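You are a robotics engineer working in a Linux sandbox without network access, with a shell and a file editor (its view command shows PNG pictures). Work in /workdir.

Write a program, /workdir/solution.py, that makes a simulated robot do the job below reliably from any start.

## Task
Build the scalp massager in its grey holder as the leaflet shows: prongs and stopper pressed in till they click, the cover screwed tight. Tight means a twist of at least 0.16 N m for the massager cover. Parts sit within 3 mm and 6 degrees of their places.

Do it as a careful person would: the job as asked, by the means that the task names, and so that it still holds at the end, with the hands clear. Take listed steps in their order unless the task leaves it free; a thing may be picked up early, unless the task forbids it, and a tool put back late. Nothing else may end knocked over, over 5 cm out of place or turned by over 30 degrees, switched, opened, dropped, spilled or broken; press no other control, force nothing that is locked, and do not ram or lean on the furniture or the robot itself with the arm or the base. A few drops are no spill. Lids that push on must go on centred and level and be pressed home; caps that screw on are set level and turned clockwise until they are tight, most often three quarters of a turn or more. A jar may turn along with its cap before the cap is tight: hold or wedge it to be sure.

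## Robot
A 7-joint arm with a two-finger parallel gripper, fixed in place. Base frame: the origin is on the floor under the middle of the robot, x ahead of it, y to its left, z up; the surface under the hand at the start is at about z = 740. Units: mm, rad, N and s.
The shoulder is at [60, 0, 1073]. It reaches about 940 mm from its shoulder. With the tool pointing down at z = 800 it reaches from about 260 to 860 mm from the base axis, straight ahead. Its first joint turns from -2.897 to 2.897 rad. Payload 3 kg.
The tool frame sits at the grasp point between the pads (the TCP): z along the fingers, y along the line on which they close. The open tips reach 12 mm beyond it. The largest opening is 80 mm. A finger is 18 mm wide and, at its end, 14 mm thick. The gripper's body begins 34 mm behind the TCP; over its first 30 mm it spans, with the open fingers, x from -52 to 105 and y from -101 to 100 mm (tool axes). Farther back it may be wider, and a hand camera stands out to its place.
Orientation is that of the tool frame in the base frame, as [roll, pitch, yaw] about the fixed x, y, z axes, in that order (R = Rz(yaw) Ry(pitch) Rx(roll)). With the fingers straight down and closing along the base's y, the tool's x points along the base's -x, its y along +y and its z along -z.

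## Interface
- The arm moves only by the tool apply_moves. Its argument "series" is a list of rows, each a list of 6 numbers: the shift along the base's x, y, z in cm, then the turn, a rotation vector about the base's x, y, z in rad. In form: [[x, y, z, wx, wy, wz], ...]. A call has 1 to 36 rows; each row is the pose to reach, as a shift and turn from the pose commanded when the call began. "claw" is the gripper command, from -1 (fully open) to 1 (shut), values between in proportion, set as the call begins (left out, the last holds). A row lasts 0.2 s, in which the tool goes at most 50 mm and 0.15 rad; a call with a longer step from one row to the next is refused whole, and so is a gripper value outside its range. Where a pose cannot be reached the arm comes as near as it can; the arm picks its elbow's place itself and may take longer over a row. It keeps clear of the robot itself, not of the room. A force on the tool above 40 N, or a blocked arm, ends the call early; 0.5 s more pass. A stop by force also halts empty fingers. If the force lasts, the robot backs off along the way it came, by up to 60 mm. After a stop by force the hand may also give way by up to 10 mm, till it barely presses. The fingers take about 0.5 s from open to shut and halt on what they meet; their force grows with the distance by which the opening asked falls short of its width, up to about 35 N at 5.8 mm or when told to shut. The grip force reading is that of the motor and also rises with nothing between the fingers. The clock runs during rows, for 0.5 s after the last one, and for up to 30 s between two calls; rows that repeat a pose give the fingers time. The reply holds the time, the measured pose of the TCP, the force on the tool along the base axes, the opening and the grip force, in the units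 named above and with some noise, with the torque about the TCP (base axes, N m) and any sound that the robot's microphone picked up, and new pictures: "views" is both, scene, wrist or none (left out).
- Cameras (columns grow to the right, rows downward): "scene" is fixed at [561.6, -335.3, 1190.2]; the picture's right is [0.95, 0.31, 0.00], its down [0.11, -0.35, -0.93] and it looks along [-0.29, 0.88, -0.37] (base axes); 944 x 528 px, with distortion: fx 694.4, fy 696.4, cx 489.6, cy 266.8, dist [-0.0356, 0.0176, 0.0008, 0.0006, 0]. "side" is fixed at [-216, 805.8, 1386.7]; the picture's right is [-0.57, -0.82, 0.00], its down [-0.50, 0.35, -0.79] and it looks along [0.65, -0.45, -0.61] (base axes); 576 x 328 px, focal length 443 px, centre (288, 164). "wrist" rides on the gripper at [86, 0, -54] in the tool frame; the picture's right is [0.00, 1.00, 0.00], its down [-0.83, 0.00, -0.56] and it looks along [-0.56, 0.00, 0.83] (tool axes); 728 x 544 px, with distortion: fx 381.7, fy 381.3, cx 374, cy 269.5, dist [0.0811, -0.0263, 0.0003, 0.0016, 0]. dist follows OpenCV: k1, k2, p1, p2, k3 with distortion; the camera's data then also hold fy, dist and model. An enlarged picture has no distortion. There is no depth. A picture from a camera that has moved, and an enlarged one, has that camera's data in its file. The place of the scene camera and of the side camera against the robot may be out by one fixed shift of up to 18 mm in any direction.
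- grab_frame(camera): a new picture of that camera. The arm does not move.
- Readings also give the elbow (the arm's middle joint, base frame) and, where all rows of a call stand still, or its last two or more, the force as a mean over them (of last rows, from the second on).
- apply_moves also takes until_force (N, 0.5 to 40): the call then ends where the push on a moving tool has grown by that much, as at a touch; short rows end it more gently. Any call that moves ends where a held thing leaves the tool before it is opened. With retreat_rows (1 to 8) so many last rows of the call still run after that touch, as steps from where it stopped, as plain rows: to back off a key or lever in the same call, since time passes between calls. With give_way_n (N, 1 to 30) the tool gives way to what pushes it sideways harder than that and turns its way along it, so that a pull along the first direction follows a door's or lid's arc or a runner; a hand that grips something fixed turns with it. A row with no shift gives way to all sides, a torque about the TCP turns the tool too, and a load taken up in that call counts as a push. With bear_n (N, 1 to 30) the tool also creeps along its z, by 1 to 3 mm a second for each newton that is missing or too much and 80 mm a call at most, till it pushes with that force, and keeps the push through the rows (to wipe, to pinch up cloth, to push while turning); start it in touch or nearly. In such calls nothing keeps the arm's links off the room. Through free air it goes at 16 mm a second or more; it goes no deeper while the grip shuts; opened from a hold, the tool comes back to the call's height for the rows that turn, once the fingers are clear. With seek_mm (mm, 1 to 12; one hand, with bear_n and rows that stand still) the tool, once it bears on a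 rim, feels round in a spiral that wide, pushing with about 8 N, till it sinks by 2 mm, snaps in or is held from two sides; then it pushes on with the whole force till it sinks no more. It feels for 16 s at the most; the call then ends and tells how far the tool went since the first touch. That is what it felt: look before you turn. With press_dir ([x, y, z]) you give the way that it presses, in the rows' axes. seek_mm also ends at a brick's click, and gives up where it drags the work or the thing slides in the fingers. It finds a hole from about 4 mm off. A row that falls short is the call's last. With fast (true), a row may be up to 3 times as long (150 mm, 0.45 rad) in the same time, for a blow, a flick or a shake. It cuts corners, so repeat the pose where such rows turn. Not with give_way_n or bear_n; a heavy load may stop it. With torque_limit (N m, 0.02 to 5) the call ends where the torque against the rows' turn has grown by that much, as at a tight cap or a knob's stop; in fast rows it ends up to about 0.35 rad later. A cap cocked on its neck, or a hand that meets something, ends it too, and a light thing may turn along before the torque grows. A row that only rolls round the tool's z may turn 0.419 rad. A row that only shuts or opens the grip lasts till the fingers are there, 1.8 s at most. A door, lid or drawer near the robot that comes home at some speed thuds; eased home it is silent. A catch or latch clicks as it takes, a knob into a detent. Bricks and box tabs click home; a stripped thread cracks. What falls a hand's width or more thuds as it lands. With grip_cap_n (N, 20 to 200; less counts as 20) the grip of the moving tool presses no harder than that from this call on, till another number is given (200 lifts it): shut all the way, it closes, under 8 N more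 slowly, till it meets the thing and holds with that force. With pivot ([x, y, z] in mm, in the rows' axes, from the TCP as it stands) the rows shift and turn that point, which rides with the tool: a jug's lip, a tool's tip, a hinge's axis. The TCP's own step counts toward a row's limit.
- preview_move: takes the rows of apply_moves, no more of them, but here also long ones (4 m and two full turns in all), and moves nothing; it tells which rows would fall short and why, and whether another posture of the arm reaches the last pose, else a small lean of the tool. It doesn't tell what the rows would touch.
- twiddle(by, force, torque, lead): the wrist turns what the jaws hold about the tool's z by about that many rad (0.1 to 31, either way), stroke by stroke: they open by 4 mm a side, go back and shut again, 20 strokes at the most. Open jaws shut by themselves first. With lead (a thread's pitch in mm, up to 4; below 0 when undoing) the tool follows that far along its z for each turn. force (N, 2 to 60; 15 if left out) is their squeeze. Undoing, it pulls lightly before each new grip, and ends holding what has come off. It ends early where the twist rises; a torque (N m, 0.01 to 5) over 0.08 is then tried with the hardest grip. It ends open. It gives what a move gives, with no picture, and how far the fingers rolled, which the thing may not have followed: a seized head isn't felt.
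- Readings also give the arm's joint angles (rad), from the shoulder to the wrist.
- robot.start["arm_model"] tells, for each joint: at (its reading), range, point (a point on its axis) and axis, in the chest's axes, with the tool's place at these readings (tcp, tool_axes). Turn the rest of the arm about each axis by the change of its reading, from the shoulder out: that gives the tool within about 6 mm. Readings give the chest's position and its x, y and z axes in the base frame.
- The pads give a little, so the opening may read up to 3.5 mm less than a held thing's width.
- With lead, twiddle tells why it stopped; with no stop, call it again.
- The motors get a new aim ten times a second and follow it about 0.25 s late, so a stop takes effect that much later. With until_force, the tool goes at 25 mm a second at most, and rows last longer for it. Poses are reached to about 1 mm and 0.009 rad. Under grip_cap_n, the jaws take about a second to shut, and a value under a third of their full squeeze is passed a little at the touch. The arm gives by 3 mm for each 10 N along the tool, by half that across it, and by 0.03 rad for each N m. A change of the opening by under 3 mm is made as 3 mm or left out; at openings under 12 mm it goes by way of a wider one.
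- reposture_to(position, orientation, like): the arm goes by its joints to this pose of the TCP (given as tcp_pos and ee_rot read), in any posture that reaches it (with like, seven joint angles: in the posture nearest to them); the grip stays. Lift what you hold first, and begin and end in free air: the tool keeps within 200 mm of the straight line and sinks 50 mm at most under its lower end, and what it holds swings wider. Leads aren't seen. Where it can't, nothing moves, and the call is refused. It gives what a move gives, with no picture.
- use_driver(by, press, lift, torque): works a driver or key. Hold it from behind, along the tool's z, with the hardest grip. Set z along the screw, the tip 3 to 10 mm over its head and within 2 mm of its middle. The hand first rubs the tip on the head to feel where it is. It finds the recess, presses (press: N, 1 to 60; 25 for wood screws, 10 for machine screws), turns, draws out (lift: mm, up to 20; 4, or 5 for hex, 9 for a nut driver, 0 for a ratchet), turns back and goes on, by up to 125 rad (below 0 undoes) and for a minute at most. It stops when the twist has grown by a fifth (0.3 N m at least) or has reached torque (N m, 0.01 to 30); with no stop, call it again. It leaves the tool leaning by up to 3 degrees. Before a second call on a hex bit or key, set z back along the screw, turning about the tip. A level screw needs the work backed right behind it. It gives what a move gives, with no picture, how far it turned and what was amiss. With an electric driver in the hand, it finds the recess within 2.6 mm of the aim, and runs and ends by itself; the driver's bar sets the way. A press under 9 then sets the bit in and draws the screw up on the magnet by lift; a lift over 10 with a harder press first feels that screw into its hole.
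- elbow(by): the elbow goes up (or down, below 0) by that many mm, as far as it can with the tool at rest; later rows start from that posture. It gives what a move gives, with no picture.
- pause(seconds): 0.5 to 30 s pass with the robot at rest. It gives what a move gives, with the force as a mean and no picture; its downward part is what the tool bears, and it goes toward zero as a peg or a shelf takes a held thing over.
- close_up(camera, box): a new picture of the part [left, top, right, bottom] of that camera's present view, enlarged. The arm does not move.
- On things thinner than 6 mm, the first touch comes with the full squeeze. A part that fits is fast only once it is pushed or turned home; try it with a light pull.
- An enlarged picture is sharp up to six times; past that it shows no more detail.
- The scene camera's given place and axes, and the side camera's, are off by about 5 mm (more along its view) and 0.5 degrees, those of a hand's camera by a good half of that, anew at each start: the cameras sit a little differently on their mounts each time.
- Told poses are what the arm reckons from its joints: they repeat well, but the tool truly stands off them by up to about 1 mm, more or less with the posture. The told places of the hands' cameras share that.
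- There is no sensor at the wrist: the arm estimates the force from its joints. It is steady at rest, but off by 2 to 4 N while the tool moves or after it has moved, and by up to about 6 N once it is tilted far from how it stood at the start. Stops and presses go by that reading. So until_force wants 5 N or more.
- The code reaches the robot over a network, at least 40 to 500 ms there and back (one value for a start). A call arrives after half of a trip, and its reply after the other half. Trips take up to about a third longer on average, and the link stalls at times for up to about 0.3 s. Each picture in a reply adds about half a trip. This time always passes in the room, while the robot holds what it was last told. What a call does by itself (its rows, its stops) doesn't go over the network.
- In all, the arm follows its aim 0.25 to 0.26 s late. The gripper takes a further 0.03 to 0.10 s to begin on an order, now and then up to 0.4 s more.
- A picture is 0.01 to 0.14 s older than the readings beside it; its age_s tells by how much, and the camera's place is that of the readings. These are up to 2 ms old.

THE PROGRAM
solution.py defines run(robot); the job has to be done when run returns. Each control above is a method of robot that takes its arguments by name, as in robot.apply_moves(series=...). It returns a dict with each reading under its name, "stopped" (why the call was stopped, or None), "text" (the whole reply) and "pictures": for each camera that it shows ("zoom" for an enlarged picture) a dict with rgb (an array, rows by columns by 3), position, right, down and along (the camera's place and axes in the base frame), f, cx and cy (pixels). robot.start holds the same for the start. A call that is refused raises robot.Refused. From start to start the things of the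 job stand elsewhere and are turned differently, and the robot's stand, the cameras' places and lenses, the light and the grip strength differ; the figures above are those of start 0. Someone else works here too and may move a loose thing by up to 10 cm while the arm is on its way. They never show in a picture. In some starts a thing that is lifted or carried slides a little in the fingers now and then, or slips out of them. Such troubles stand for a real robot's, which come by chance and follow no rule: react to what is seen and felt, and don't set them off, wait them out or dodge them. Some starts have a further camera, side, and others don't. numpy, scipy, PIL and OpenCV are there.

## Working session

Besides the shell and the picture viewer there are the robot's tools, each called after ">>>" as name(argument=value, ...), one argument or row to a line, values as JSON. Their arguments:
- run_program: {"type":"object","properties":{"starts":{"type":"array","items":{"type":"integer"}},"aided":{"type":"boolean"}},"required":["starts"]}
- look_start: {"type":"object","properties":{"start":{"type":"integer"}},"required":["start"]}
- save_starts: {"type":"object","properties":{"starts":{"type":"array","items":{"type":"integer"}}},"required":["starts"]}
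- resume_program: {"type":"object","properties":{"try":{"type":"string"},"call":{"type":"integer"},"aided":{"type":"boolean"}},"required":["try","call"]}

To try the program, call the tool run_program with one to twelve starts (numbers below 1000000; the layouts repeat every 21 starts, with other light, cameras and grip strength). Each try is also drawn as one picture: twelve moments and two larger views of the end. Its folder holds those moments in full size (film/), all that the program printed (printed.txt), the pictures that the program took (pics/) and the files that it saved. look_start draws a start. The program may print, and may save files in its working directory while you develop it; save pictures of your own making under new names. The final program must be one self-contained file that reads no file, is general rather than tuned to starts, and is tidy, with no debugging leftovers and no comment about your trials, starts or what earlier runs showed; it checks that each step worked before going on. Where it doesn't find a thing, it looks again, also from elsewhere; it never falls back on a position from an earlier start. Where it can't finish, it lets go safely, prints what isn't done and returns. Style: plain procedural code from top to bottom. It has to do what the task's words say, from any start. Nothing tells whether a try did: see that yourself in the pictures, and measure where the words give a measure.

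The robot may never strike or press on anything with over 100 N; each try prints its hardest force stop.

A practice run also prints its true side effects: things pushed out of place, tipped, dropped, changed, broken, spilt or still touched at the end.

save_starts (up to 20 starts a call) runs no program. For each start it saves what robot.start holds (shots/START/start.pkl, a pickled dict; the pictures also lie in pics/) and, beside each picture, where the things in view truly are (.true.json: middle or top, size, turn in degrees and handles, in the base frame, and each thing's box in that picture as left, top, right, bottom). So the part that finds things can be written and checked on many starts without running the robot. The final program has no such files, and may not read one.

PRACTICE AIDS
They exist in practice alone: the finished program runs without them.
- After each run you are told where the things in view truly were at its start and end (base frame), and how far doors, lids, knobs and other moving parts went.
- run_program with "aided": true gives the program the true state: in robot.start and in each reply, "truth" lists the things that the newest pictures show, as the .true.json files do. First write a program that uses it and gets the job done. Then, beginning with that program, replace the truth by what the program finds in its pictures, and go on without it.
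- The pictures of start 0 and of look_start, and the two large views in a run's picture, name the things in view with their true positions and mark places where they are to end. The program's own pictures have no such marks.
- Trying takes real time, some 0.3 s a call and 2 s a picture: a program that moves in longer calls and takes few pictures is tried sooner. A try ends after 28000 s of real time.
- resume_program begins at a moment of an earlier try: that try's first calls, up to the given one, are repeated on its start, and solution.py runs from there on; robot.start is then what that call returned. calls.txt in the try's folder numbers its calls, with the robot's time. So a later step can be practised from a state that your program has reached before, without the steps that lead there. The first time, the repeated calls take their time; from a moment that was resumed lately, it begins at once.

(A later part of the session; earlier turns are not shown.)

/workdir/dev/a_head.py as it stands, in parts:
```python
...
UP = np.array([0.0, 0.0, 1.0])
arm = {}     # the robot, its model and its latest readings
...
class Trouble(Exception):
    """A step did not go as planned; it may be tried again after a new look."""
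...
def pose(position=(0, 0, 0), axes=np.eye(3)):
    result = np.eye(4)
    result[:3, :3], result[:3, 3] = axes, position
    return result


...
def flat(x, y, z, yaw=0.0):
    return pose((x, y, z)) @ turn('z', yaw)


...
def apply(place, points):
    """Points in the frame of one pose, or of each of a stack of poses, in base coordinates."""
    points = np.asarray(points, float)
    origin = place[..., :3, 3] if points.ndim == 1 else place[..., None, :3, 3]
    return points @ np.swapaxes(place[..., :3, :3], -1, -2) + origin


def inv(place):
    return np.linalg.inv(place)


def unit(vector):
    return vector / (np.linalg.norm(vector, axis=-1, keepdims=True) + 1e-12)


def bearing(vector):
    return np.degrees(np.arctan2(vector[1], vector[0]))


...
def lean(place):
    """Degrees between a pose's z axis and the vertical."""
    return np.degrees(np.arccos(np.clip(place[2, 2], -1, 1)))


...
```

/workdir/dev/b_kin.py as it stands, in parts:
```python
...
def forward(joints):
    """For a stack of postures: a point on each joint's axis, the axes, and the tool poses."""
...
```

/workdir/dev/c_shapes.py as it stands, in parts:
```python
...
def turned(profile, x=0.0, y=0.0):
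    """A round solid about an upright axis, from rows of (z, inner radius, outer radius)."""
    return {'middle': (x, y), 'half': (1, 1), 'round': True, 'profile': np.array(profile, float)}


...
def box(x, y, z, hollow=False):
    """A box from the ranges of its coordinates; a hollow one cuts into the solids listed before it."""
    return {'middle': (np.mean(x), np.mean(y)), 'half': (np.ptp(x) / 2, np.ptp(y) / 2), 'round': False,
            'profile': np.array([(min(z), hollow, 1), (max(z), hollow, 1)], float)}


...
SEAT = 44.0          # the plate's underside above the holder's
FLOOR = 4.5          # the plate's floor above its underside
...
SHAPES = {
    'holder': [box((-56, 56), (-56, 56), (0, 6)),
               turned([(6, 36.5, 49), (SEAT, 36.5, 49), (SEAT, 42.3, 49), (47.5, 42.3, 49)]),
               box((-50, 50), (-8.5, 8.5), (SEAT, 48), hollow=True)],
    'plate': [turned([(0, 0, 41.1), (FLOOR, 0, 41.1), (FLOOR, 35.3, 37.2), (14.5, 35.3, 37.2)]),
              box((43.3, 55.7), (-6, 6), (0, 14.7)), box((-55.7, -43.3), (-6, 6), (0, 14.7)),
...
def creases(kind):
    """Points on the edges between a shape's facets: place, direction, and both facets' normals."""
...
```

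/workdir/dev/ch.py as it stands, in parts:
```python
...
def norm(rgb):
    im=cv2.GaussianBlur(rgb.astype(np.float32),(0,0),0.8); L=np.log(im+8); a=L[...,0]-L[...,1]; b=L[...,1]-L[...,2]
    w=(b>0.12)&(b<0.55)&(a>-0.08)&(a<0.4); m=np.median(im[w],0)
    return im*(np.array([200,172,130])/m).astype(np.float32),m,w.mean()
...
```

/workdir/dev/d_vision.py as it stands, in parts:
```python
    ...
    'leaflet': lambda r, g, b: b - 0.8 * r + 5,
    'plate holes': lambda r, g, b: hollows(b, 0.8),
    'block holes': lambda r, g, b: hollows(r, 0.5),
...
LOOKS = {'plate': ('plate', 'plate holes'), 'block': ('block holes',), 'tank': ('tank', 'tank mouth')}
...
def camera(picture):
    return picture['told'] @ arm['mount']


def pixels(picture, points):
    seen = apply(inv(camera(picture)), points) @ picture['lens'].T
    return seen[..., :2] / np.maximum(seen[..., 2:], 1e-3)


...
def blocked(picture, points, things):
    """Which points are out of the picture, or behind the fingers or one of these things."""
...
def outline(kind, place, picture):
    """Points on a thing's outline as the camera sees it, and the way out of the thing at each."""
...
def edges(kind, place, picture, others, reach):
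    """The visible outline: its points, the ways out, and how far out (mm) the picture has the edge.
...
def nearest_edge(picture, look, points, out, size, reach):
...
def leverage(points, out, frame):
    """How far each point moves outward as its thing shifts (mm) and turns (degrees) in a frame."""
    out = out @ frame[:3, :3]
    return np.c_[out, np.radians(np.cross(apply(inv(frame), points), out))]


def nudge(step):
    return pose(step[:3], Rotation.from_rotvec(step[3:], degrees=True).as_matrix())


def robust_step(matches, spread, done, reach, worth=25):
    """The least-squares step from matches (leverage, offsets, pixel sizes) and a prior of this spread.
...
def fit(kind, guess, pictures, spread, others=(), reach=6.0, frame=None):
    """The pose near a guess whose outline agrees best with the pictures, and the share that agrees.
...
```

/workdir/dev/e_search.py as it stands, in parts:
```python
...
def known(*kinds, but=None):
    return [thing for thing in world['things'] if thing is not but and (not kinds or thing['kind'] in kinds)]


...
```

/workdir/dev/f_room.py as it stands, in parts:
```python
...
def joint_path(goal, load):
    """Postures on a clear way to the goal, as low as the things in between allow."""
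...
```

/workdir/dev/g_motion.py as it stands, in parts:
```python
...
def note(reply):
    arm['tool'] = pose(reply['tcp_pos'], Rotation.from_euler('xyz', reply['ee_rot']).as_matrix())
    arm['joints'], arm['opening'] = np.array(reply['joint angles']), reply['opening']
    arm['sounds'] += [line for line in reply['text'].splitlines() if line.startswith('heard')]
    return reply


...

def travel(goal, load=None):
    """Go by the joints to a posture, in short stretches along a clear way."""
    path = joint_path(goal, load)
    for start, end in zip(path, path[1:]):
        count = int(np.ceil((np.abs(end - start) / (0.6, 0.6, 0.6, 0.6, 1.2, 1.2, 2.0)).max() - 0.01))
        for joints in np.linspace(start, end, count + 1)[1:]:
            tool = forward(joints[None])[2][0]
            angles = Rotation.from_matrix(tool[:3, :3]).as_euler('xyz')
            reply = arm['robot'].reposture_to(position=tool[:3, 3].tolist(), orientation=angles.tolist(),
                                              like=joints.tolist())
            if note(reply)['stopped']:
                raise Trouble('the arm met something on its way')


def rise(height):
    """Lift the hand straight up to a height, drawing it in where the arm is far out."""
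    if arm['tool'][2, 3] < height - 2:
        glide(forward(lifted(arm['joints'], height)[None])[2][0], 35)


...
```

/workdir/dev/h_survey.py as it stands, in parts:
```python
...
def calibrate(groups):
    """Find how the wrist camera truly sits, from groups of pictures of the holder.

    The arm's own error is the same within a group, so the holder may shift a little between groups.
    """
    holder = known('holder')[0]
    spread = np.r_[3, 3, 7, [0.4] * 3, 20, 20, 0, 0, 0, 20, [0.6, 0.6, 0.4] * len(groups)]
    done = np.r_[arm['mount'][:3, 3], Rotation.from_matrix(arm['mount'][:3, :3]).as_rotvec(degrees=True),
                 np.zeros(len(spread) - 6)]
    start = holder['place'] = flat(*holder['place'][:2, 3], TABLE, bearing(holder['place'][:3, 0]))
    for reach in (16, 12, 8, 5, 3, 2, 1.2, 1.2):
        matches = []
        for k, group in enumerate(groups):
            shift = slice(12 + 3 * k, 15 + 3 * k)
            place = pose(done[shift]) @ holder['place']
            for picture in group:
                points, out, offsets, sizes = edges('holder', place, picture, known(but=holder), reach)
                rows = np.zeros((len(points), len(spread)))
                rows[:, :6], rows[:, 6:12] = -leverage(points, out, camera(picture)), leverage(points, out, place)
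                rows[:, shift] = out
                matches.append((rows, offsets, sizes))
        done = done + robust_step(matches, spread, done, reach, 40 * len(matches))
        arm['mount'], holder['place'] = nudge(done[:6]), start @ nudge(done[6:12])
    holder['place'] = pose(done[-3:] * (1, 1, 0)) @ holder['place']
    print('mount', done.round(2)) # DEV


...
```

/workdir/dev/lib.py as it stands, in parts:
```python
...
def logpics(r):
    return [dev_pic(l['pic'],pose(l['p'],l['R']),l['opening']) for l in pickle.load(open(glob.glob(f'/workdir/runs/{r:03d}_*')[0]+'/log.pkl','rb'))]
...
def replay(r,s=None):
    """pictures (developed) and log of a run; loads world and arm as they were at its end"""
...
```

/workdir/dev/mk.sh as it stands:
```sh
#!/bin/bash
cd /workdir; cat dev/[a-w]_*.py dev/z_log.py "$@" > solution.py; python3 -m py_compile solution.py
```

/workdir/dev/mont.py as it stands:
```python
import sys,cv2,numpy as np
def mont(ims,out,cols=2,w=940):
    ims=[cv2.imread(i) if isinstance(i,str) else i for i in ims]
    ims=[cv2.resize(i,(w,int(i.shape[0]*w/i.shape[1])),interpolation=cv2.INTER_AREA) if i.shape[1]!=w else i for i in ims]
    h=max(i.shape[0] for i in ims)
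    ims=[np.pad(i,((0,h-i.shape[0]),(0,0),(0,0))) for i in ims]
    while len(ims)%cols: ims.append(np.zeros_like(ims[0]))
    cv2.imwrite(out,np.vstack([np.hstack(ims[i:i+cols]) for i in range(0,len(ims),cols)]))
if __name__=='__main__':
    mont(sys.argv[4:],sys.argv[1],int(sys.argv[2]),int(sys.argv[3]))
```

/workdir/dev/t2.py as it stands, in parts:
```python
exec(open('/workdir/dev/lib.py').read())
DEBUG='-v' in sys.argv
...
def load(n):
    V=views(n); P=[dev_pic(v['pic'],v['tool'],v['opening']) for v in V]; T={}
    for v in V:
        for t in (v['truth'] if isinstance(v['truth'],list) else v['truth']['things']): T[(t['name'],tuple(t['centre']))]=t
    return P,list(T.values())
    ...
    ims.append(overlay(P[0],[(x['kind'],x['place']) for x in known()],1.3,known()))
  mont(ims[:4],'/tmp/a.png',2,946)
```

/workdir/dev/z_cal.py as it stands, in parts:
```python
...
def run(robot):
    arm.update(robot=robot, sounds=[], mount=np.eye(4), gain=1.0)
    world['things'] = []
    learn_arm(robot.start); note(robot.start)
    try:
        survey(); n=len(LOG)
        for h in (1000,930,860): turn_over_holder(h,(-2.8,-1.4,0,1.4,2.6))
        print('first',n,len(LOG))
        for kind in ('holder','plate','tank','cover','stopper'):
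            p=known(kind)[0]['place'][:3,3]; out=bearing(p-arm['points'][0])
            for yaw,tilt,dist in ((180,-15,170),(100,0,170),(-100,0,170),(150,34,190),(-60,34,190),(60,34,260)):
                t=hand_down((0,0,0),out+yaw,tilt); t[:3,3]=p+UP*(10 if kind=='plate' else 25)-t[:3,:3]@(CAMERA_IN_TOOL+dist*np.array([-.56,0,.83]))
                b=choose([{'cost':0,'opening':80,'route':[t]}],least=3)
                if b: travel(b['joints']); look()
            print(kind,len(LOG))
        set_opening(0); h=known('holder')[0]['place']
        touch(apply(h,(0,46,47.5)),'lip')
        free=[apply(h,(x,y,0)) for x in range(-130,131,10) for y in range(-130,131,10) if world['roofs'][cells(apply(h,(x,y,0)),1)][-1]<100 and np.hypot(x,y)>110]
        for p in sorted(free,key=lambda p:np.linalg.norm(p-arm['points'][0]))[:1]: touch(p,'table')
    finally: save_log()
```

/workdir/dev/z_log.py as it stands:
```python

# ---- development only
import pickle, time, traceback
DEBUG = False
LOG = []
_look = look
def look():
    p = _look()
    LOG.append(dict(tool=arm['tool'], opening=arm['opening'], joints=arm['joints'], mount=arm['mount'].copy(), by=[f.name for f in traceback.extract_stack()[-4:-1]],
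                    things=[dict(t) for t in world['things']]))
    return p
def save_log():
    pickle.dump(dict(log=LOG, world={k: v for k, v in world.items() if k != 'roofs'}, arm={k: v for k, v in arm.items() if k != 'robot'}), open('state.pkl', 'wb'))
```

View /workdir/runs/017_start19/film.png

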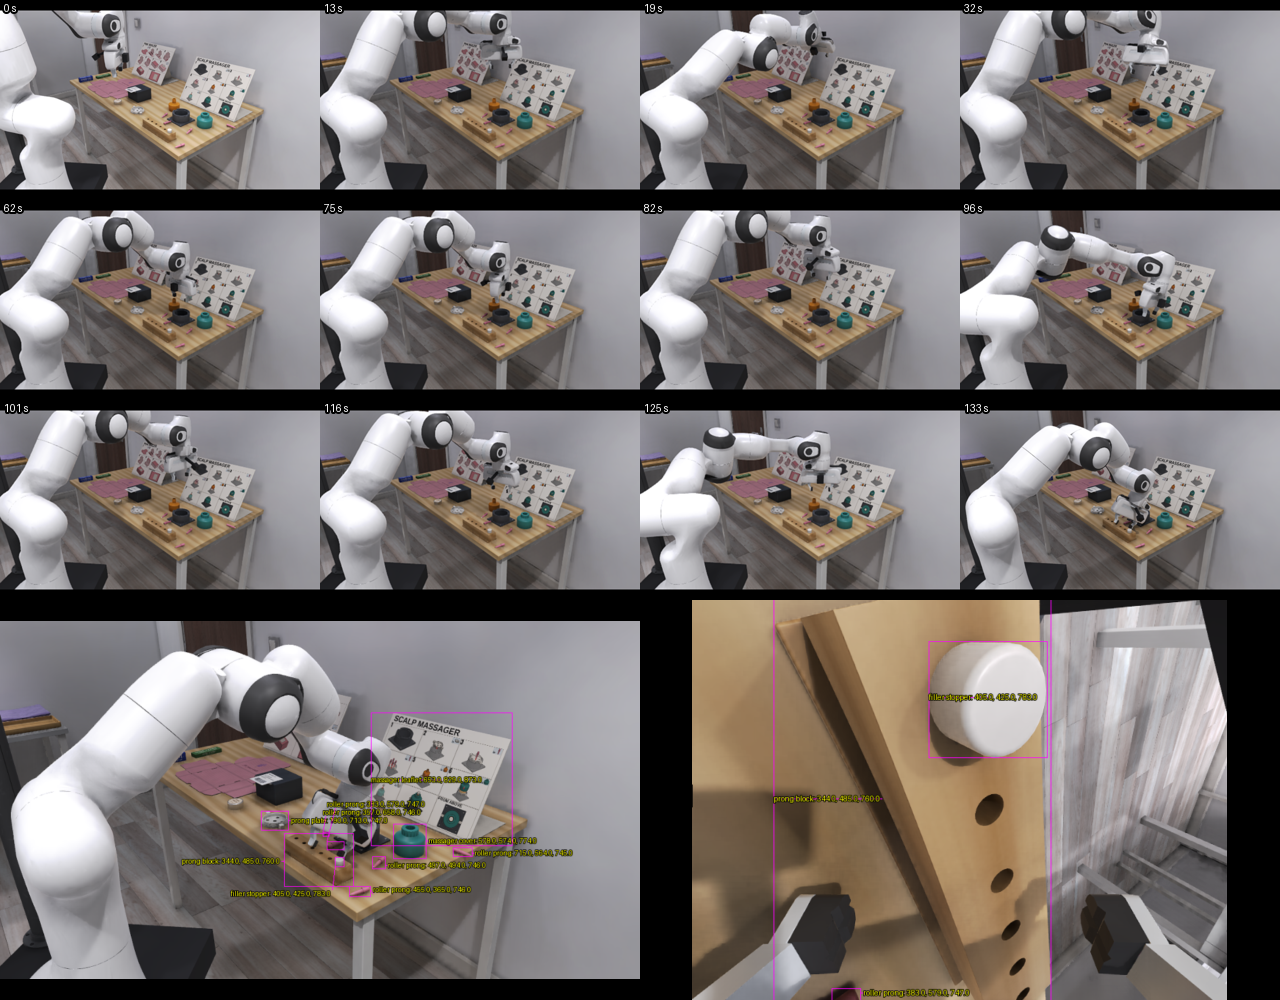

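```bash
cd /workdir; python3 - <<'E'
import pickle
st=pickle.load(open('/workdir/runs/017_start7/state.pkl','rb')); print(st['arm']['low'],st['arm']['high'])
p='dev/g_motion.py'; s=open(p).read()
a=s.index('def travel('); b=s.index('def rise(')
s=s[:a]+'''def swing_to(joints):
    """One stretch by the joints. Tells whether the arm took the posture that was asked for."""
    tool = forward(joints[None])[2][0]
    angles = Rotation.from_matrix(tool[:3, :3]).as_euler('xyz')
    try:
        reply = arm['robot'].reposture_to(position=tool[:3, 3].tolist(), orientation=angles.tolist(), like=joints.tolist())
    except arm['robot'].Refused:
        return False
    if note(reply)['stopped']:
        raise Trouble('the arm met something on its way')
    if np.abs(arm['joints'] - joints).max() > 0.05: print('   posture off', (arm['joints'] - joints).round(2), joints.round(2)) # DEV
    return np.abs(arm['joints'] - joints).max() < 0.2


def travel(goal, load=None):
    """Go by the joints to a posture, in short stretches along a clear way."""
    for stretch in (0.6, 0.3):
        path, stops = joint_path(goal, load), []
        for start, end in zip(path, path[1:]):
            count = int(np.ceil((np.abs(end - start) / (1, 1, 1, 1, 2, 2, 3)).max() / stretch - 0.01))
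            stops += list(np.linspace(start, end, count + 1)[1:])
        if all(map(swing_to, stops)):
            return
    raise Trouble('the arm does not take the posture that is needed')


'''+s[b:]
open(p,'w').write(s)
p='dev/z_cal.py'; s=open(p).read()
s=s.replace("(-2.8,-1.4,0,1.4,2.6)","(-3.3,-2.1,-0.9,0.3,1.6)")
open(p,'w').write(s)
p='dev/h_survey.py'; s=open(p).read()
s=s.replace("print('mount', done.round(2))","print('mount', done[:6].round(2).tolist(), done[12:].round(1).tolist())")
open(p,'w').write(s)
E
dev/mk.sh dev/z_cal.py
```

```text
[-2.86234 -1.72788 -2.86234  0.10472 -2.86234 -0.57596 -3.64774] [2.86234 1.72788 2.86234 3.03687 2.86234 3.12414 2.07694]
```

>>> run_program(
  starts=[7,15,2],
)

```text
start 7: the program ran to its end; ended at 289 s after 173 calls; force stops 0; side effects: none; picture: runs/018_start7/film.png
truly, at the start (base frame, mm): prong plate middle [126.0, 473.0, 747.0], turned 17.0 degrees; oil tank middle [253.0, 584.0, 776.0], turned -177.0 degrees; roller prong middle [395.0, 618.0, 746.0], turned 11.0 degrees; roller prong middle [487.0, 477.0, 746.0], turned 18.0 degrees; roller prong middle [325.0, 628.0, 746.0], turned -20.0 degrees; roller prong middle [554.0, 318.0, 746.0], turned -55.0 degrees; roller prong middle [561.0, 454.0, 746.0], turned 3.0 degrees; massager cover middle [538.0, 582.0, 774.0], turned -117.0 degrees; filler stopper middle [525.0, 365.0, 783.0], turned 180.0 degrees; address label middle [-25.0, 463.0, 815.0], turned 0.0 degrees; label feeder middle [-25.0, 506.0, 777.0], turned 0.0 degrees; massager leaflet middle [348.0, 768.0, 873.0], turned 2.0 degrees; prong block middle [440.0, 365.0, 760.0], turned 0.0 degrees; balm tin middle [-45.0, 355.0, 750.0], turned 0.0 degrees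; pink mailer right inner wall middle [-137.0, 439.0, 741.0], turned to 0.0 degrees (shut 90.0, open 0.0)
truly, at the end (base frame, mm): prong plate middle [126.0, 473.0, 747.0], turned 17.0 degrees; oil tank middle [253.0, 584.0, 776.0], turned -177.0 degrees; roller prong middle [395.0, 618.0, 746.0], turned 11.0 degrees; roller prong middle [487.0, 477.0, 746.0], turned 18.0 degrees; roller prong middle [325.0, 628.0, 746.0], turned -20.0 degrees; roller prong middle [554.0, 318.0, 746.0], turned -55.0 degrees; roller prong middle [561.0, 454.0, 746.0], turned 3.0 degrees; massager cover middle [538.0, 582.0, 774.0], turned -117.0 degrees; filler stopper middle [525.0, 365.0, 783.0], turned 180.0 degrees; prong block middle [440.0, 365.0, 760.0], turned 0.0 degrees; address label middle [-25.0, 463.0, 815.0], turned 0.0 degrees; balm tin middle [-45.0, 355.0, 750.0], turned 0.0 degrees; label feeder middle [-25.0, 506.0, 777.0], turned 0.0 degrees; massager leaflet middle [348.0, 768.0, 873.0], turned 2.0 degrees; pink mailer right inner wall middle [-137.0, 439.0, 741.0], turned to 0.0 degrees (shut 90.0, open 0.0); pink mailer right wall top middle [-169.0, 439.0, 741.0], turned to 0.0 degrees (shut 90.0, open 0.0)
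truly, parts that move: pink mailer right inner wall turns from 90 (shut) to 0 (open) degrees: 0 at the start, 0 to 0 on the way, 0 at the end; pink mailer right wall top turns from 90 (shut) to 0 (open) degrees: 0 at the start, 0 to 0 on the way, 0 at the end; pink mailer right outer wall turns from 90 (shut) to 0 (open) degrees: -0 at the start, -0 to -0 on the way, -0 at the end; pink mailer right back ear turns from 90 (shut) to 0 (open) degrees: 0 at the start, 0 to 0 on the way, 0 at the end
   posture off [-0.06  0.    0.06 -0.   -0.01  0.    0.  ] [ 1.02  0.18 -0.02  1.89  0.    1.07 -0.75]
   posture off [-0.1   0.    0.11 -0.   -0.03  0.    0.02] [ 1.02  0.18 -0.02  1.89  0.    1.07 -2.3 ]
mount [-0.44, -1.16, 0.84, -0.04, -0.24, -0.15] [-0.0, 0.0, 0.0]
     try leaflet [304.2 803.2 740. ] 0.46 0.06
   posture off [-0.05  0.    0.05  0.   -0.04 -0.    0.02] [ 0.98  0.41  0.03  2.02 -0.02  0.71 -1.84]
mount [-1.11, -2.92, 1.66, -0.21, -0.16, -0.05] [-0.2, 0.0, -0.8, 0.2, -0.0, 0.8]
notch [0.12 0.44 0.23 0.78]
   posture off [-0.09  0.    0.09 -0.01 -0.03  0.01  0.02] [ 1.    0.23  0.01  1.95 -0.    0.96 -2.1 ]
   posture off [-0.06 -0.    0.06  0.   -0.02 -0.    0.01] [ 1.    0.23  0.01  1.95 -0.    0.96 -3.3 ]
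   posture off [-0.06  0.    0.06  0.   -0.04 -0.    0.03] [ 0.94  0.46  0.07  2.02 -0.05  0.66 -3.3 ]
first 10 25
   posture off [-0.05  0.    0.05 -0.   -0.04  0.    0.02] [ 1.1   0.47 -0.09  2.03  0.07  0.64 -0.04]
holder 31
   posture off [ 0.02 -0.   -0.01  0.01  0.08 -0.   -0.07] [ 1.22  0.21  0.09  2.69 -0.57 -0.02  0.45]
   posture off [-0.05  0.    0.05 -0.   -0.03  0.    0.02] [ 1.48  0.24 -0.03  2.48  0.01  0.42 -0.01]
   posture off [-0.05  0.    0.05 -0.   -0.02  0.01  0.01] [ 1.6   0.18  0.    2.53 -1.26  0.58 -0.79]
   posture off [-0.06  0.    0.06  0.   -0.01 -0.    0.  ] [ 1.41  0.08  0.02  2.55 -0.11  0.62  0.12]
   posture off [-0.08 -0.    0.08  0.   -0.   -0.    0.  ] [ 1.28 -0.02 -0.02  2.57  1.05  0.65  1.03]
plate 37
tank 43
cover 48
   posture off [-0.05  0.    0.05 -0.   -0.03  0.01  0.02] [ 0.71  0.36 -0.05  2.07  0.03  0.7  -0.02]
   posture off [-0.06  0.    0.06 -0.   -0.03 -0.    0.02] [ 0.7   0.36 -0.04  2.08  0.02  0.7  -1.43]
   posture off [-0.06  0.    0.07 -0.   -0.02  0.02  0.01] [ 0.76  0.28  0.06  2.21 -1.02  0.68 -1.12]
   posture off [-0.06  0.    0.07  0.   -0.02 -0.01  0.01] [ 0.52  0.14 -0.01  2.22  0.87  0.76  1.28]
stopper 54
lip [(801.3, -1.2), (802.3, -1.3), (803.5, -1.2), (804.5, -0.8), (805.5, -2.0), (806.3, -2.0)]
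table [(752.5, -2.0), (753.4, -2.9), (754.5, -2.7), (755.3, -3.0), (756.4, -3.1), (757.4, -3.1)]

start 15: the program ran to its end; ended at 262 s after 156 calls; force stops 0; side effects: none; picture: runs/018_start15/film.png
truly, at the start (base frame, mm): prong plate middle [694.0, 476.0, 747.0], turned -32.0 degrees; oil tank middle [866.0, 398.0, 776.0], turned 139.0 degrees; roller prong middle [681.0, 180.0, 746.0], turned 134.0 degrees; roller prong middle [725.0, 196.0, 746.0], turned -8.0 degrees; roller prong middle [593.0, 328.0, 746.0], turned 88.0 degrees; roller prong middle [448.0, 191.0, 746.0], turned -77.0 degrees; roller prong middle [383.0, 307.0, 746.0], turned -123.0 degrees; massager cover middle [546.0, 221.0, 774.0], turned -120.0 degrees; filler stopper middle [455.0, 313.0, 783.0], turned 45.0 degrees; prong block middle [515.0, 373.0, 760.0], turned -135.0 degrees
truly, at the end (base frame, mm): prong plate middle [694.0, 476.0, 747.0], turned -32.0 degrees; oil tank middle [866.0, 398.0, 776.0], turned 139.0 degrees; roller prong middle [681.0, 180.0, 746.0], turned 134.0 degrees; roller prong middle [725.0, 196.0, 746.0], turned -8.0 degrees; roller prong middle [593.0, 328.0, 746.0], turned 88.0 degrees; roller prong middle [448.0, 191.0, 746.0], turned -77.0 degrees; roller prong middle [383.0, 307.0, 746.0], turned -123.0 degrees; massager cover middle [546.0, 221.0, 774.0], turned -120.0 degrees; filler stopper middle [455.0, 313.0, 783.0], turned 45.0 degrees; prong block middle [515.0, 373.0, 760.0], turned -135.0 degrees; massager leaflet middle [888.0, 136.0, 873.0], turned -127.0 degrees
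truly, parts that move: pink mailer right inner wall turns from 90 (shut) to 0 (open) degrees: 0 at the start, 0 to 0 on the way, 0 at the end; pink mailer right wall top turns from 90 (shut) to 0 (open) degrees: 0 at the start, 0 to 0 on the way, 0 at the end
   posture off [ 0.09 -0.   -0.08 -0.   -0.02 -0.    0.01] [ 0.65 -0.07 -0.02  2.28  0.    0.53 -1.89]
   posture off [ 0.05  0.   -0.05 -0.    0.01  0.   -0.01] [ 0.66  0.07 -0.03  2.2   0.01  0.28 -3.15]
mount [1.05, 1.8, -11.41, 0.1, -0.01, -0.04] [0.0, -0.0, -0.0]
     try leaflet [896.3 118.3 740. ] 0.44 0.1
mount [1.46, 0.51, -10.8, -0.02, -0.05, -0.09] [-0.2, -0.1, -0.5, 0.2, 0.1, 0.5]
notch [0.15 0.7  0.19 0.49]
   posture off [-0.05 -0.    0.06  0.01 -0.03 -0.01  0.02] [ 0.48  0.41 -0.03  1.69  0.01  1.04 -3.3 ]
   posture off [-0.06 -0.    0.06  0.   -0.05 -0.    0.03] [ 0.46  0.61 -0.01  1.76  0.01  0.77 -3.3 ]
first 10 25
holder 30
   posture off [-0.03 -0.    0.05  0.   -0.05 -0.    0.02] [ 0.68  1.14 -0.09  0.87  0.09  1.14 -1.44]
plate 35
tank 35
   posture off [-0.06 -0.    0.05  0.   -0.03  0.    0.02] [ 0.51  0.32 -0.08  2.29  0.06  0.53 -0.04]
cover 41
   posture off [-0.1  -0.    0.09  0.   -0.03 -0.    0.02] [ 0.64  0.07  0.03  2.66 -0.01  0.15  0.01]
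   posture off [ 0.07 -0.   -0.07  0.    0.02 -0.01 -0.02] [ 0.61  0.16  0.07  2.39 -0.02  0.59  1.43]
   posture off [-0.05 -0.    0.05  0.   -0.01  0.    0.01] [ 0.72  0.3  -0.03  2.13 -0.42  1.03 -0.36]
   posture off [-0.07 -0.    0.07 -0.   -0.01  0.01  0.01] [ 0.86  0.09 -0.03  2.48 -1.08  0.63 -1.01]
stopper 47
lip [(801.3, 1.5), (802.4, 1.6), (803.2, 2.1), (804.3, 1.5), (805.1, 0.9), (806.2, 0.6)]
table [(752.4, -0.7), (753.4, -0.1), (754.5, -0.8), (755.4, -0.3), (756.4, -0.7), (757.4, -0.4)]

start 2: the program ran to its end; ended at 292 s after 161 calls; force stops 0; side effects: none; picture: runs/018_start2/film.png
truly, at the start (base frame, mm): prong plate middle [31.0, 570.0, 747.0], turned 2.0 degrees; oil tank middle [321.0, 763.0, 776.0], turned -161.0 degrees; roller prong middle [414.0, 528.0, 746.0], turned 68.0 degrees; roller prong middle [224.0, 767.0, 746.0], turned 118.0 degrees; roller prong middle [95.0, 456.0, 746.0], turned -168.0 degrees; roller prong middle [402.0, 473.0, 746.0], turned -39.0 degrees; roller prong middle [152.0, 753.0, 746.0], turned 9.0 degrees; massager cover middle [398.0, 616.0, 774.0], turned 9.0 degrees; filler stopper middle [364.0, 525.0, 783.0], turned -179.0 degrees; prong block middle [279.0, 523.0, 760.0], turned 1.0 degrees
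truly, at the end (base frame, mm): prong plate middle [31.0, 570.0, 747.0], turned 2.0 degrees; oil tank middle [321.0, 763.0, 776.0], turned -161.0 degrees; roller prong middle [414.0, 528.0, 746.0], turned 68.0 degrees; roller prong middle [224.0, 767.0, 746.0], turned 118.0 degrees; roller prong middle [95.0, 456.0, 746.0], turned -168.0 degrees; roller prong middle [402.0, 473.0, 746.0], turned -39.0 degrees; roller prong middle [152.0, 753.0, 746.0], turned 9.0 degrees; massager cover middle [398.0, 616.0, 774.0], turned 9.0 degrees; filler stopper middle [364.0, 525.0, 783.0], turned -179.0 degrees; prong block middle [279.0, 523.0, 760.0], turned 1.0 degrees; address label middle [-175.0, 613.0, 815.0], turned 0.0 degrees; label feeder middle [-175.0, 656.0, 777.0], turned 0.0 degrees; massager leaflet middle [160.0, 931.0, 873.0], turned 4.0 degrees
truly, parts that move: pink mailer right inner wall turns from 90 (shut) to 0 (open) degrees: 0 at the start, 0 to 0 on the way, 0 at the end; pink mailer right wall top turns from 90 (shut) to 0 (open) degrees: 0 at the start, 0 to 0 on the way, 0 at the end; pink mailer right outer wall turns from 90 (shut) to 0 (open) degrees: -0 at the start, -0 to -0 on the way, -0 at the end
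   posture off [-0.05  0.    0.06 -0.   -0.03  0.    0.01] [ 1.31  0.42  0.01  1.54 -0.    1.18 -0.74]
   posture off [-0.06  0.    0.08  0.   -0.04 -0.    0.02] [ 1.33  0.42 -0.01  1.54  0.01  1.18 -2.3 ]
mount [0.85, -1.7, -8.11, 0.03, 0.01, -0.02] [-0.0, 0.0, -0.0]
     try leaflet [ 63.6 971.9 739.8] 0.47 0.08
     try prong [421.7 518.7 747.7] 0.51 0.55
     try prong [-265.4  541.8  747.1] 0.16 0.52
mount [0.31, -3.52, -7.66, -0.18, 0.09, 0.02] [-0.1, -0.0, -0.6, 0.1, 0.0, 0.6]
notch [0.13 0.54 0.19 0.71]
first 10 25
holder 30
   posture off [-0.08  0.    0.07 -0.   -0.04  0.    0.03] [ 1.58  0.29  0.03  2.26 -0.08  0.65  0.09]
   posture off [-0.09  0.    0.09  0.   -0.02 -0.01  0.01] [1.44 0.21 0.02 2.28 0.98 0.67 1.14]
plate 36
tank 39
cover 44
   posture off [-0.05  0.    0.05 -0.   -0.02  0.    0.02] [ 1.06  0.4  -0.04  2.01  0.02  0.73 -1.42]
stopper 50
lip [(801.5, 0.8), (802.3, 0.6), (803.3, 0.5), (804.4, 0.3), (805.3, 0.3), (806.4, 0.3)]
table [(752.1, 0.2), (753.2, -0.4), (754.2, -0.8), (755.3, -0.7), (756.2, -0.3), (757.4, -0.3)]
```

```bash
cd /workdir; sed -i "s/max() > 0.05: print('   posture off'/max() > 0.15: print('   posture off'/" dev/g_motion.py
cat > dev/t3.py <<'E'
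exec(open('/workdir/dev/lib.py').read())
np.set_printoptions(linewidth=200,suppress=True,precision=2)
def setdims(d):
    SHAPES['holder']=[box((-d[0],d[0]),(-d[0],d[0]),(0,d[1])),turned([(d[1],36.5,d[2]),(SEAT,36.5,d[2]),(SEAT,42.3,d[2]),(d[3],42.3,d[2])]),box((-50,50),(-8.5,8.5),(SEAT,d[3]+.5),hollow=True)]
    creases.cache_clear()
D={}
for s,n in ((7,31),(15,30),(2,30)):
    P=replay(18,s); D[s]=dict(P=P[1:3]+P[7:n],mount=np.r_[arm['mount'][:3,3],Rotation.from_matrix(arm['mount'][:3,:3]).as_rotvec(degrees=True)],h=known('holder')[0]['place'],others=known()[1:])
dims0=np.array([56,6,49,49.,0]); ns=len(D); npic=sum(len(v['P']) for v in D.values())
N=5+12*ns+3*npic
spread=np.r_[2,2,2,float(sys.argv[1]),float(sys.argv[2]),np.tile([3,3,7,.4,.4,.4,5,5,.4,0,0,5],ns),np.full(3*npic,.3)]
done=np.zeros(N)
for i,v in enumerate(D.values()): done[5+12*i:11+12*i]=v['mount']
for it,reach in enumerate((3,2,1.5,1.2)):
    d=dims0+done[:5]; setdims(d); M=[]; k=0; info=[]
    for i,v in enumerate(D.values()):
        o=5+12*i; arm['mount']=nudge(done[o:o+6])
        for p in v['P']:
            j=5+12*ns+3*k; k+=1
            pl=pose(done[j:j+3])@v['h']@nudge(done[o+6:o+12])
            X,out,off,sz=edges('holder',pl,p,v['others'],reach); l=apply(inv(pl),X); ol=out@pl[:3,:3]
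            rows=np.zeros((len(X),N)); base=l[:,2]<d[1]+.01
            rows[:,0]=base*((np.abs(l[:,:2])>d[0]-.01)*np.sign(l[:,:2])*ol[:,:2]).sum(1); rows[:,1]=(np.abs(l[:,2]-d[1])<.01)*ol[:,2]
            rows[:,2]=~base*(unit(l[:,:2])*ol[:,:2]).sum(1); rows[:,3]=(l[:,2]>d[3]-.01)*ol[:,2]; rows[:,4]=sz
            rows[:,o:o+6]=-leverage(X,out,camera(p)); rows[:,o+6:o+12]=leverage(X,out,pl); rows[:,j:j+3]=out
            M.append((rows,off-d[4]*sz,sz)); cls=np.where(l[:,2]<.01,0,np.where(base,1,np.where(l[:,2]>d[3]-.01,3,2)))
            info.append([np.nanmedian((off-d[4]*sz)[cls==c]) if np.isfinite(off[cls==c]).sum()>8 else np.nan for c in range(4)]+[np.median(sz)])
    done=done+robust_step(M,spread,done,reach,40*len(M))
    print((dims0+done[:5]))
for i,s in enumerate(D): print(s,done[5+12*i:17+12*i])
if '-v' in sys.argv: print(np.c_[np.array(info),done[5+12*ns:].reshape(-1,3)][:26])
pickle.dump({s:nudge(done[5+12*i:11+12*i]) for i,s in enumerate(D)},open('/tmp/mounts.pkl','wb'))
E
python3 dev/t3.py 2 1 -v
```

```text
[54.85  4.34 47.23 47.21  0.72]
[55.28  4.15 47.55 47.32  0.34]
[55.44  4.04 47.67 47.35  0.19]
[55.51  4.   47.71 47.37  0.14]
7 [-1.1  -3.48  4.7  -0.12 -0.2   0.03 -0.1  -0.07  0.85  0.    0.   -0.08]
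15 [ 1.1   0.11 -8.02  0.05  0.02 -0.14 -0.1   0.17  0.95  0.    0.    0.07]
2 [ 0.5  -4.3  -4.39 -0.12  0.01  0.05 -0.25  0.01  0.7   0.   -0.   -0.07]
[[ 0.   -0.07   nan -0.07  0.84 -0.24  0.11 -0.13]
 [-0.01 -0.13   nan -0.06  0.86 -0.08  0.09 -0.12]
 [-0.01  0.05   nan  0.02  0.47  0.03  0.02  0.14]
 [ 0.01 -0.02   nan  0.    0.47  0.03  0.05  0.01]
 [-0.02 -0.05   nan  0.02  0.46  0.17 -0.08 -0.1 ]
 [ 0.02 -0.02   nan  0.04  0.71 -0.05  0.02 -0.02]
 [ 0.03  0.05   nan  0.    0.71 -0.28  0.01  0.03]
 [-0.04 -0.     nan -0.05  0.74 -0.03  0.07 -0.04]
 [-0.04 -0.07   nan  0.07  0.75 -0.26  0.17 -0.02]
 [-0.03 -0.01   nan -0.02  0.74 -0.03  0.02 -0.07]
 [-0.03  0.04   nan -0.03  0.58  0.29 -0.04 -0.03]
 [-0.02 -0.04   nan -0.02  0.57 -0.23  0.21 -0.09]
 [-0.02  0.05   nan -0.01  0.58  0.13 -0.06  0.  ]
 [ 0.01  0.07   nan  0.02  0.56  0.12  0.12  0.17]
 [-0.   -0.01   nan -0.    0.55 -0.02 -0.16 -0.04]
 [ 0.   -0.02   nan  0.01  0.4  -0.05 -0.1   0.01]
 [ 0.03  0.     nan  0.02  0.41 -0.02 -0.16  0.28]
 [-0.03  0.04   nan  0.01  0.41 -0.06  0.2   0.12]
 [ 0.01 -0.03   nan  0.02  0.39  0.18 -0.15 -0.09]
 [-0.02  0.05   nan -0.02  0.41  0.12 -0.26 -0.02]
 [-0.02 -0.12  0.09  0.03  0.4   0.12  0.11  0.1 ]
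 [-0.   -0.02   nan  0.01  0.4  -0.   -0.2  -0.11]
 [ 0.02  0.03   nan  0.03  0.41  0.06 -0.03  0.36]
 [  nan -0.03   nan -0.01  0.52 -0.11 -0.11 -0.11]
 [  nan  0.05   nan  0.    0.52  0.22 -0.21  0.22]
 [  nan -0.01   nan  0.09  0.71  0.    0.36  0.01]]
```

```bash
cd /workdir; cat > dev/t4.py <<'E'
exec(open('/workdir/dev/lib.py').read())
np.set_printoptions(linewidth=200,suppress=True,precision=2)
mounts=pickle.load(open('/tmp/mounts.pkl','rb'))
R={7:dict(plate=(31,37),tank=(37,43),cover=(43,48),stopper=(48,54)),15:dict(plate=(30,35),cover=(35,41),stopper=(41,47)),2:dict(plate=(30,36),tank=(36,39),cover=(39,44),stopper=(44,50))}
rays={}
def gather(kind,place,P,others,spread=(3,3,0,0,0,3)):
    place,q=fit(kind,place,P,spread,others,4)
    out=[]
    for p in P:
        pl,_=fit(kind,place,[p],(.15,.15,0,0,0,0),others,1.5)
        for look in LOOKS.get(kind,[kind])[:1]:
            X,o=outline(look,pl,p); seen=~blocked(p,X+.7*o+.5*UP,others); X,o=X[seen],o[seen]
            if not len(X): continue
            sz=1/np.linalg.norm(pixels(p,X+o)-pixels(p,X),axis=1); off=nearest_edge(p,look,X,o,sz,2.0); ok=np.isfinite(off)
            E=apply(inv(pl),(X+(off-.14*sz)[:,None]*o)[ok]); C=apply(inv(pl),camera(p)[:3,3])
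            rays.setdefault(kind,[]).append((E,unit(E-C),off[ok],apply(inv(pl),X[ok]),o[ok]@pl[:3,:3]))
    return place,q
for s in R:
    P=replay(18,s); arm['mount']=mounts[s]
    for k,(a,b) in R[s].items():
        t=known(k)[0]; pl=flat(*t['place'][:2,3],780 if k=='stopper' else 740,bearing(t['place'][:3,0]))
        pl,q=gather(k,pl,P[a:b],known(but=t)); print(s,k,pl[:3,3],round(q,2))
    t=known('block')[0]; a,b=R[s]['stopper']; pl,q=fit('block',t['place'],P[a:b],(3,3,2,0,0,2),known('stopper'),3); print('block',pl[:3,3],q,apply(inv(pl),known('stopper')[0]['place'][:3,3]))
    for p in P[a:b]:
        X,o,d,z=edges('block',pl,p,known('stopper'),1.5); l=apply(inv(pl),X); ol=o@pl[:3,:3]; kk=np.rint(l[:,0]/34.5); ok=np.isfinite(d)
        if ok.sum()>40: print('   holes: pitch, radius corr',np.linalg.lstsq(np.c_[kk*ol[:,0],np.ones(len(d)),ol[:,:2]][ok],d[ok],rcond=None)[0][:2])
    a,b=R[s]['plate']; t=known('plate')[0]; pl,q=fit('plate holes',t['place'],P[a:b],(3,3,2,0,0,2),[],2); print('plate holes z',pl[2,3]+FLOOR-740)
    for p in P[a:b]:
        X,o,d,z=edges('plate holes',pl,p,[t],1.5); l=apply(inv(pl),X); ol=o@pl[:3,:3]; kk=np.rint(l[:,:2]/16.6); ok=np.isfinite(d)
        if ok.sum()>40: print('   holes: pitch, radius corr',np.linalg.lstsq(np.c_[(kk*ol[:,:2]).sum(1),np.ones(len(d)),ol[:,:2]][ok],d[ok],rcond=None)[0][:2])
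    if s==7:
        L=logpics(4); PP=[L[i] for i in (31,33,35)]; t=min(known('prong'),key=lambda t:np.linalg.norm(t['place'][:2,3]-(487,477)))
        pl,q=gather('prong',t['place'],PP,[],(3,3,2,3,3,3)); print('prong',pl[:3,3],lean(pl),q)
ims=[]
for k,v in rays.items():
    sc=7 if k in('tank','cover') else 11 if k in ('plate','prong') else 20; H=560; W=480 if k!='prong' else 200
    z0={'prong':-34,'stopper':-2}.get(k,-2); r0=25 if k=='plate' else 0
    acc=np.zeros((H,W),np.float32)
    for E,Dn,off,l,ol in v:
        if k=='plate': m=np.abs(E[:,1])>14; E,Dn=E[m],Dn[m]
        Q=E[:,None]+Dn[:,None]*np.arange(-6,6,.05)[:,None]; u=((np.hypot(Q[...,0],Q[...,1])-r0)*sc).astype(int); w=(H-(Q[...,2]-z0)*sc).astype(int)
        ok=(u>=0)&(u<W)&(w>=0)&(w<H); np.add.at(acc,(w[ok],u[ok]),1)
    im=cv2.cvtColor((255-np.clip(np.sqrt(acc)*255/np.sqrt(np.percentile(acc[acc>0],95)),0,255)).astype(np.uint8),cv2.COLOR_GRAY2BGR)
    pr=SHAPES[k][0]['profile']; cv2.polylines(im,[np.c_[(pr[:,2]-r0)*sc,H-(pr[:,0]-z0)*sc].astype(np.int32)],False,(0,0,255),1)
    cv2.putText(im,f'{k} {sc}px/mm',(5,15),0,.5,(255,0,0)); ims.append(im)
    r=np.concatenate([np.c_[np.hypot(l[:,0],l[:,1]),l[:,2],off,ol[:,2]] for E,Dn,off,l,ol in v]); key=np.c_[np.round(r[:,0]/3)*3,np.round(r[:,1]/2)*2,np.round(r[:,3]*2)/2]
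    print(k,'(r,z,nz,n,off)',[(int(u[0]),int(u[1]),float(u[2]),int(m.sum()),round(float(np.median(r[m,2])),2)) for u in np.unique(key,axis=0) for m in [(key==u).all(1)] if m.sum()>(4 if k=='prong' else 25)])
cv2.imwrite('/tmp/a.png',np.hstack([i[:,:340] for i in ims]))
E
python3 dev/t4.py
```

```text
7 plate [124.93 473.47 740.  ] 0.89
7 tank [252.86 584.7  740.  ] 0.76
7 cover [536.88 582.46 740.  ] 0.72
7 stopper [524.42 365.06 780.  ] 0.88
block [422.47 365.27 739.87] 0.9851116625310173 [100.77   0.93  40.57]
   holes: pitch, radius corr [-0.54  0.  ]
   holes: pitch, radius corr [-0.62 -0.01]
   holes: pitch, radius corr [-0.49 -0.08]
   holes: pitch, radius corr [-0.56 -0.08]
   holes: pitch, radius corr [-0.5  -0.06]
   holes: pitch, radius corr [-0.55 -0.18]
plate holes z 4.884507773732253
   holes: pitch, radius corr [-0.34 -0.15]
   holes: pitch, radius corr [-0.34 -0.13]
   holes: pitch, radius corr [-0.25 -0.05]
   holes: pitch, radius corr [-0.33 -0.12]
   holes: pitch, radius corr [-0.32 -0.11]
   holes: pitch, radius corr [-0.33 -0.16]
prong [485.15 469.25 747.04] 82.3208750893014 0.9313725490196079
15 plate [694.44 475.48 740.  ] 0.87
15 cover [547.04 220.41 740.  ] 0.79
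15 stopper [455.19 312.68 780.  ] 1.0
block [527.43 384.79 739.4 ] 1.0 [101.61   1.05  40.84]
   holes: pitch, radius corr [-0.56 -0.11]
   holes: pitch, radius corr [-0.51  0.  ]
   holes: pitch, radius corr [-0.55 -0.03]
   holes: pitch, radius corr [-0.51  0.01]
   holes: pitch, radius corr [-0.61 -0.01]
   holes: pitch, radius corr [-0.56 -0.02]
plate holes z 4.606268318527327
   holes: pitch, radius corr [-0.35 -0.06]
   holes: pitch, radius corr [-0.31 -0.04]
   holes: pitch, radius corr [-0.36 -0.06]
   holes: pitch, radius corr [-0.32 -0.03]
   holes: pitch, radius corr [-0.29 -0.14]
2 plate [ 31.35 569.48 740.  ] 0.89
2 tank [321.27 762.49 740.  ] 0.87
2 cover [397.84 615.38 740.  ] 0.75
2 stopper [363.72 523.95 780.  ] 0.89
block [261.7  522.95 739.55] 0.9645390070921985 [102.58  -0.2   41.45]
   holes: pitch, radius corr [-0.54 -0.03]
   holes: pitch, radius corr [-0.55  0.02]
   holes: pitch, radius corr [-0.58 -0.12]
   holes: pitch, radius corr [-0.57 -0.09]
   holes: pitch, radius corr [-0.54 -0.03]
   holes: pitch, radius corr [-0.55 -0.2 ]
plate holes z 4.398841399098046
   holes: pitch, radius corr [-0.31 -0.12]
   holes: pitch, radius corr [-0.27 -0.11]
   holes: pitch, radius corr [-0.29 -0.09]
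   holes: pitch, radius corr [-0.31 -0.13]
   holes: pitch, radius corr [-0.28 -0.06]
   holes: pitch, radius corr [-0.26 -0.1 ]
plate (r,z,nz,n,off) [(36, 14, 0.5, 404, -0.58), (36, 14, 1.0, 98, -0.19), (42, 0, -0.5, 164, -1.07), (42, 0, -0.0, 125, -0.91), (42, 4, 0.0, 1036, -0.29), (42, 4, 0.5, 102, -0.44), (45, 2, 0.0, 34, 0.28), (45, 4, 0.0, 33, 0.21), (45, 6, -0.0, 34, 0.12), (45, 8, -0.0, 34, 0.04), (45, 10, 0.0, 38, -0.04), (45, 12, 0.0, 41, -0.07), (45, 14, -0.0, 76, -0.07), (48, 14, 0.0, 80, 0.02), (51, 14, 0.0, 40, 0.0), (54, 14, 0.0, 75, -0.16), (57, 14, 0.0, 59, -0.43), (57, 14, 0.5, 114, -0.95)]
tank (r,z,nz,n,off) [(12, 72, 0.5, 30, -0.12), (33, 0, -0.5, 74, -1.23), (33, 38, 0.0, 635, -0.45), (33, 38, 0.5, 138, -0.18), (33, 38, 1.0, 27, 0.48)]
cover (r,z,nz,n,off) [(12, 50, -0.0, 265, -0.63), (12, 68, 0.5, 49, -0.8), (21, 68, 0.5, 146, -0.3), (21, 68, 1.0, 104, -0.53), (39, 42, 0.5, 118, -0.23), (39, 42, 1.0, 35, 0.16), (42, 0, -0.5, 164, -0.08), (42, 0, -0.0, 38, -0.25), (42, 24, -0.0, 28, -0.71), (42, 28, -0.0, 27, -0.55), (42, 32, 0.0, 32, -0.62), (42, 36, -0.0, 31, -0.69), (42, 40, 0.0, 919, -0.81), (42, 40, 0.5, 224, -0.78)]
stopper (r,z,nz,n,off) [(12, 0, -0.5, 54, -0.14), (12, 0, -0.0, 29, -0.14), (12, 12, 0.0, 259, -0.13), (12, 12, 0.5, 81, -0.32), (12, 14, 0.0, 88, -0.18), (12, 14, 0.5, 28, -0.2)]
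prong (r,z,nz,n,off) [(3, -32, -1.0, 5, -1.86), (3, -32, -0.5, 6, -0.65), (3, -30, -0.5, 8, -0.31), (3, -28, -0.5, 6, -0.15), (3, -26, -0.0, 6, -0.14), (3, -24, -0.0, 6, -0.14), (3, -22, -0.0, 6, -0.15), (3, -20, -0.0, 6, -0.14), (3, -18, -0.0, 6, -0.14), (6, -16, -0.0, 6, -0.11), (6, -14, -0.0, 6, -0.14), (6, -12, 0.0, 12, -0.11), (6, -8, 0.0, 10, -0.09), (6, -4, 0.0, 7, -0.1), (6, 0, -1.0, 7, -0.52), (6, 0, -0.5, 8, -0.11), (6, 0, -0.0, 10, 0.12), (6, 2, -0.0, 6, 0.12), (6, 4, 0.0, 5, -0.01), (6, 4, 0.5, 6, -0.12), (6, 4, 1.0, 6, -0.03), (6, 8, -0.0, 6, -0.09), (6, 10, -0.0, 6, -0.11), (6, 12, -0.0, 6, -0.1), (6, 14, 0.0, 6, -0.09), (6, 16, 0.5, 10, -0.07), (6, 16, 1.0, 14, -0.02)]
```

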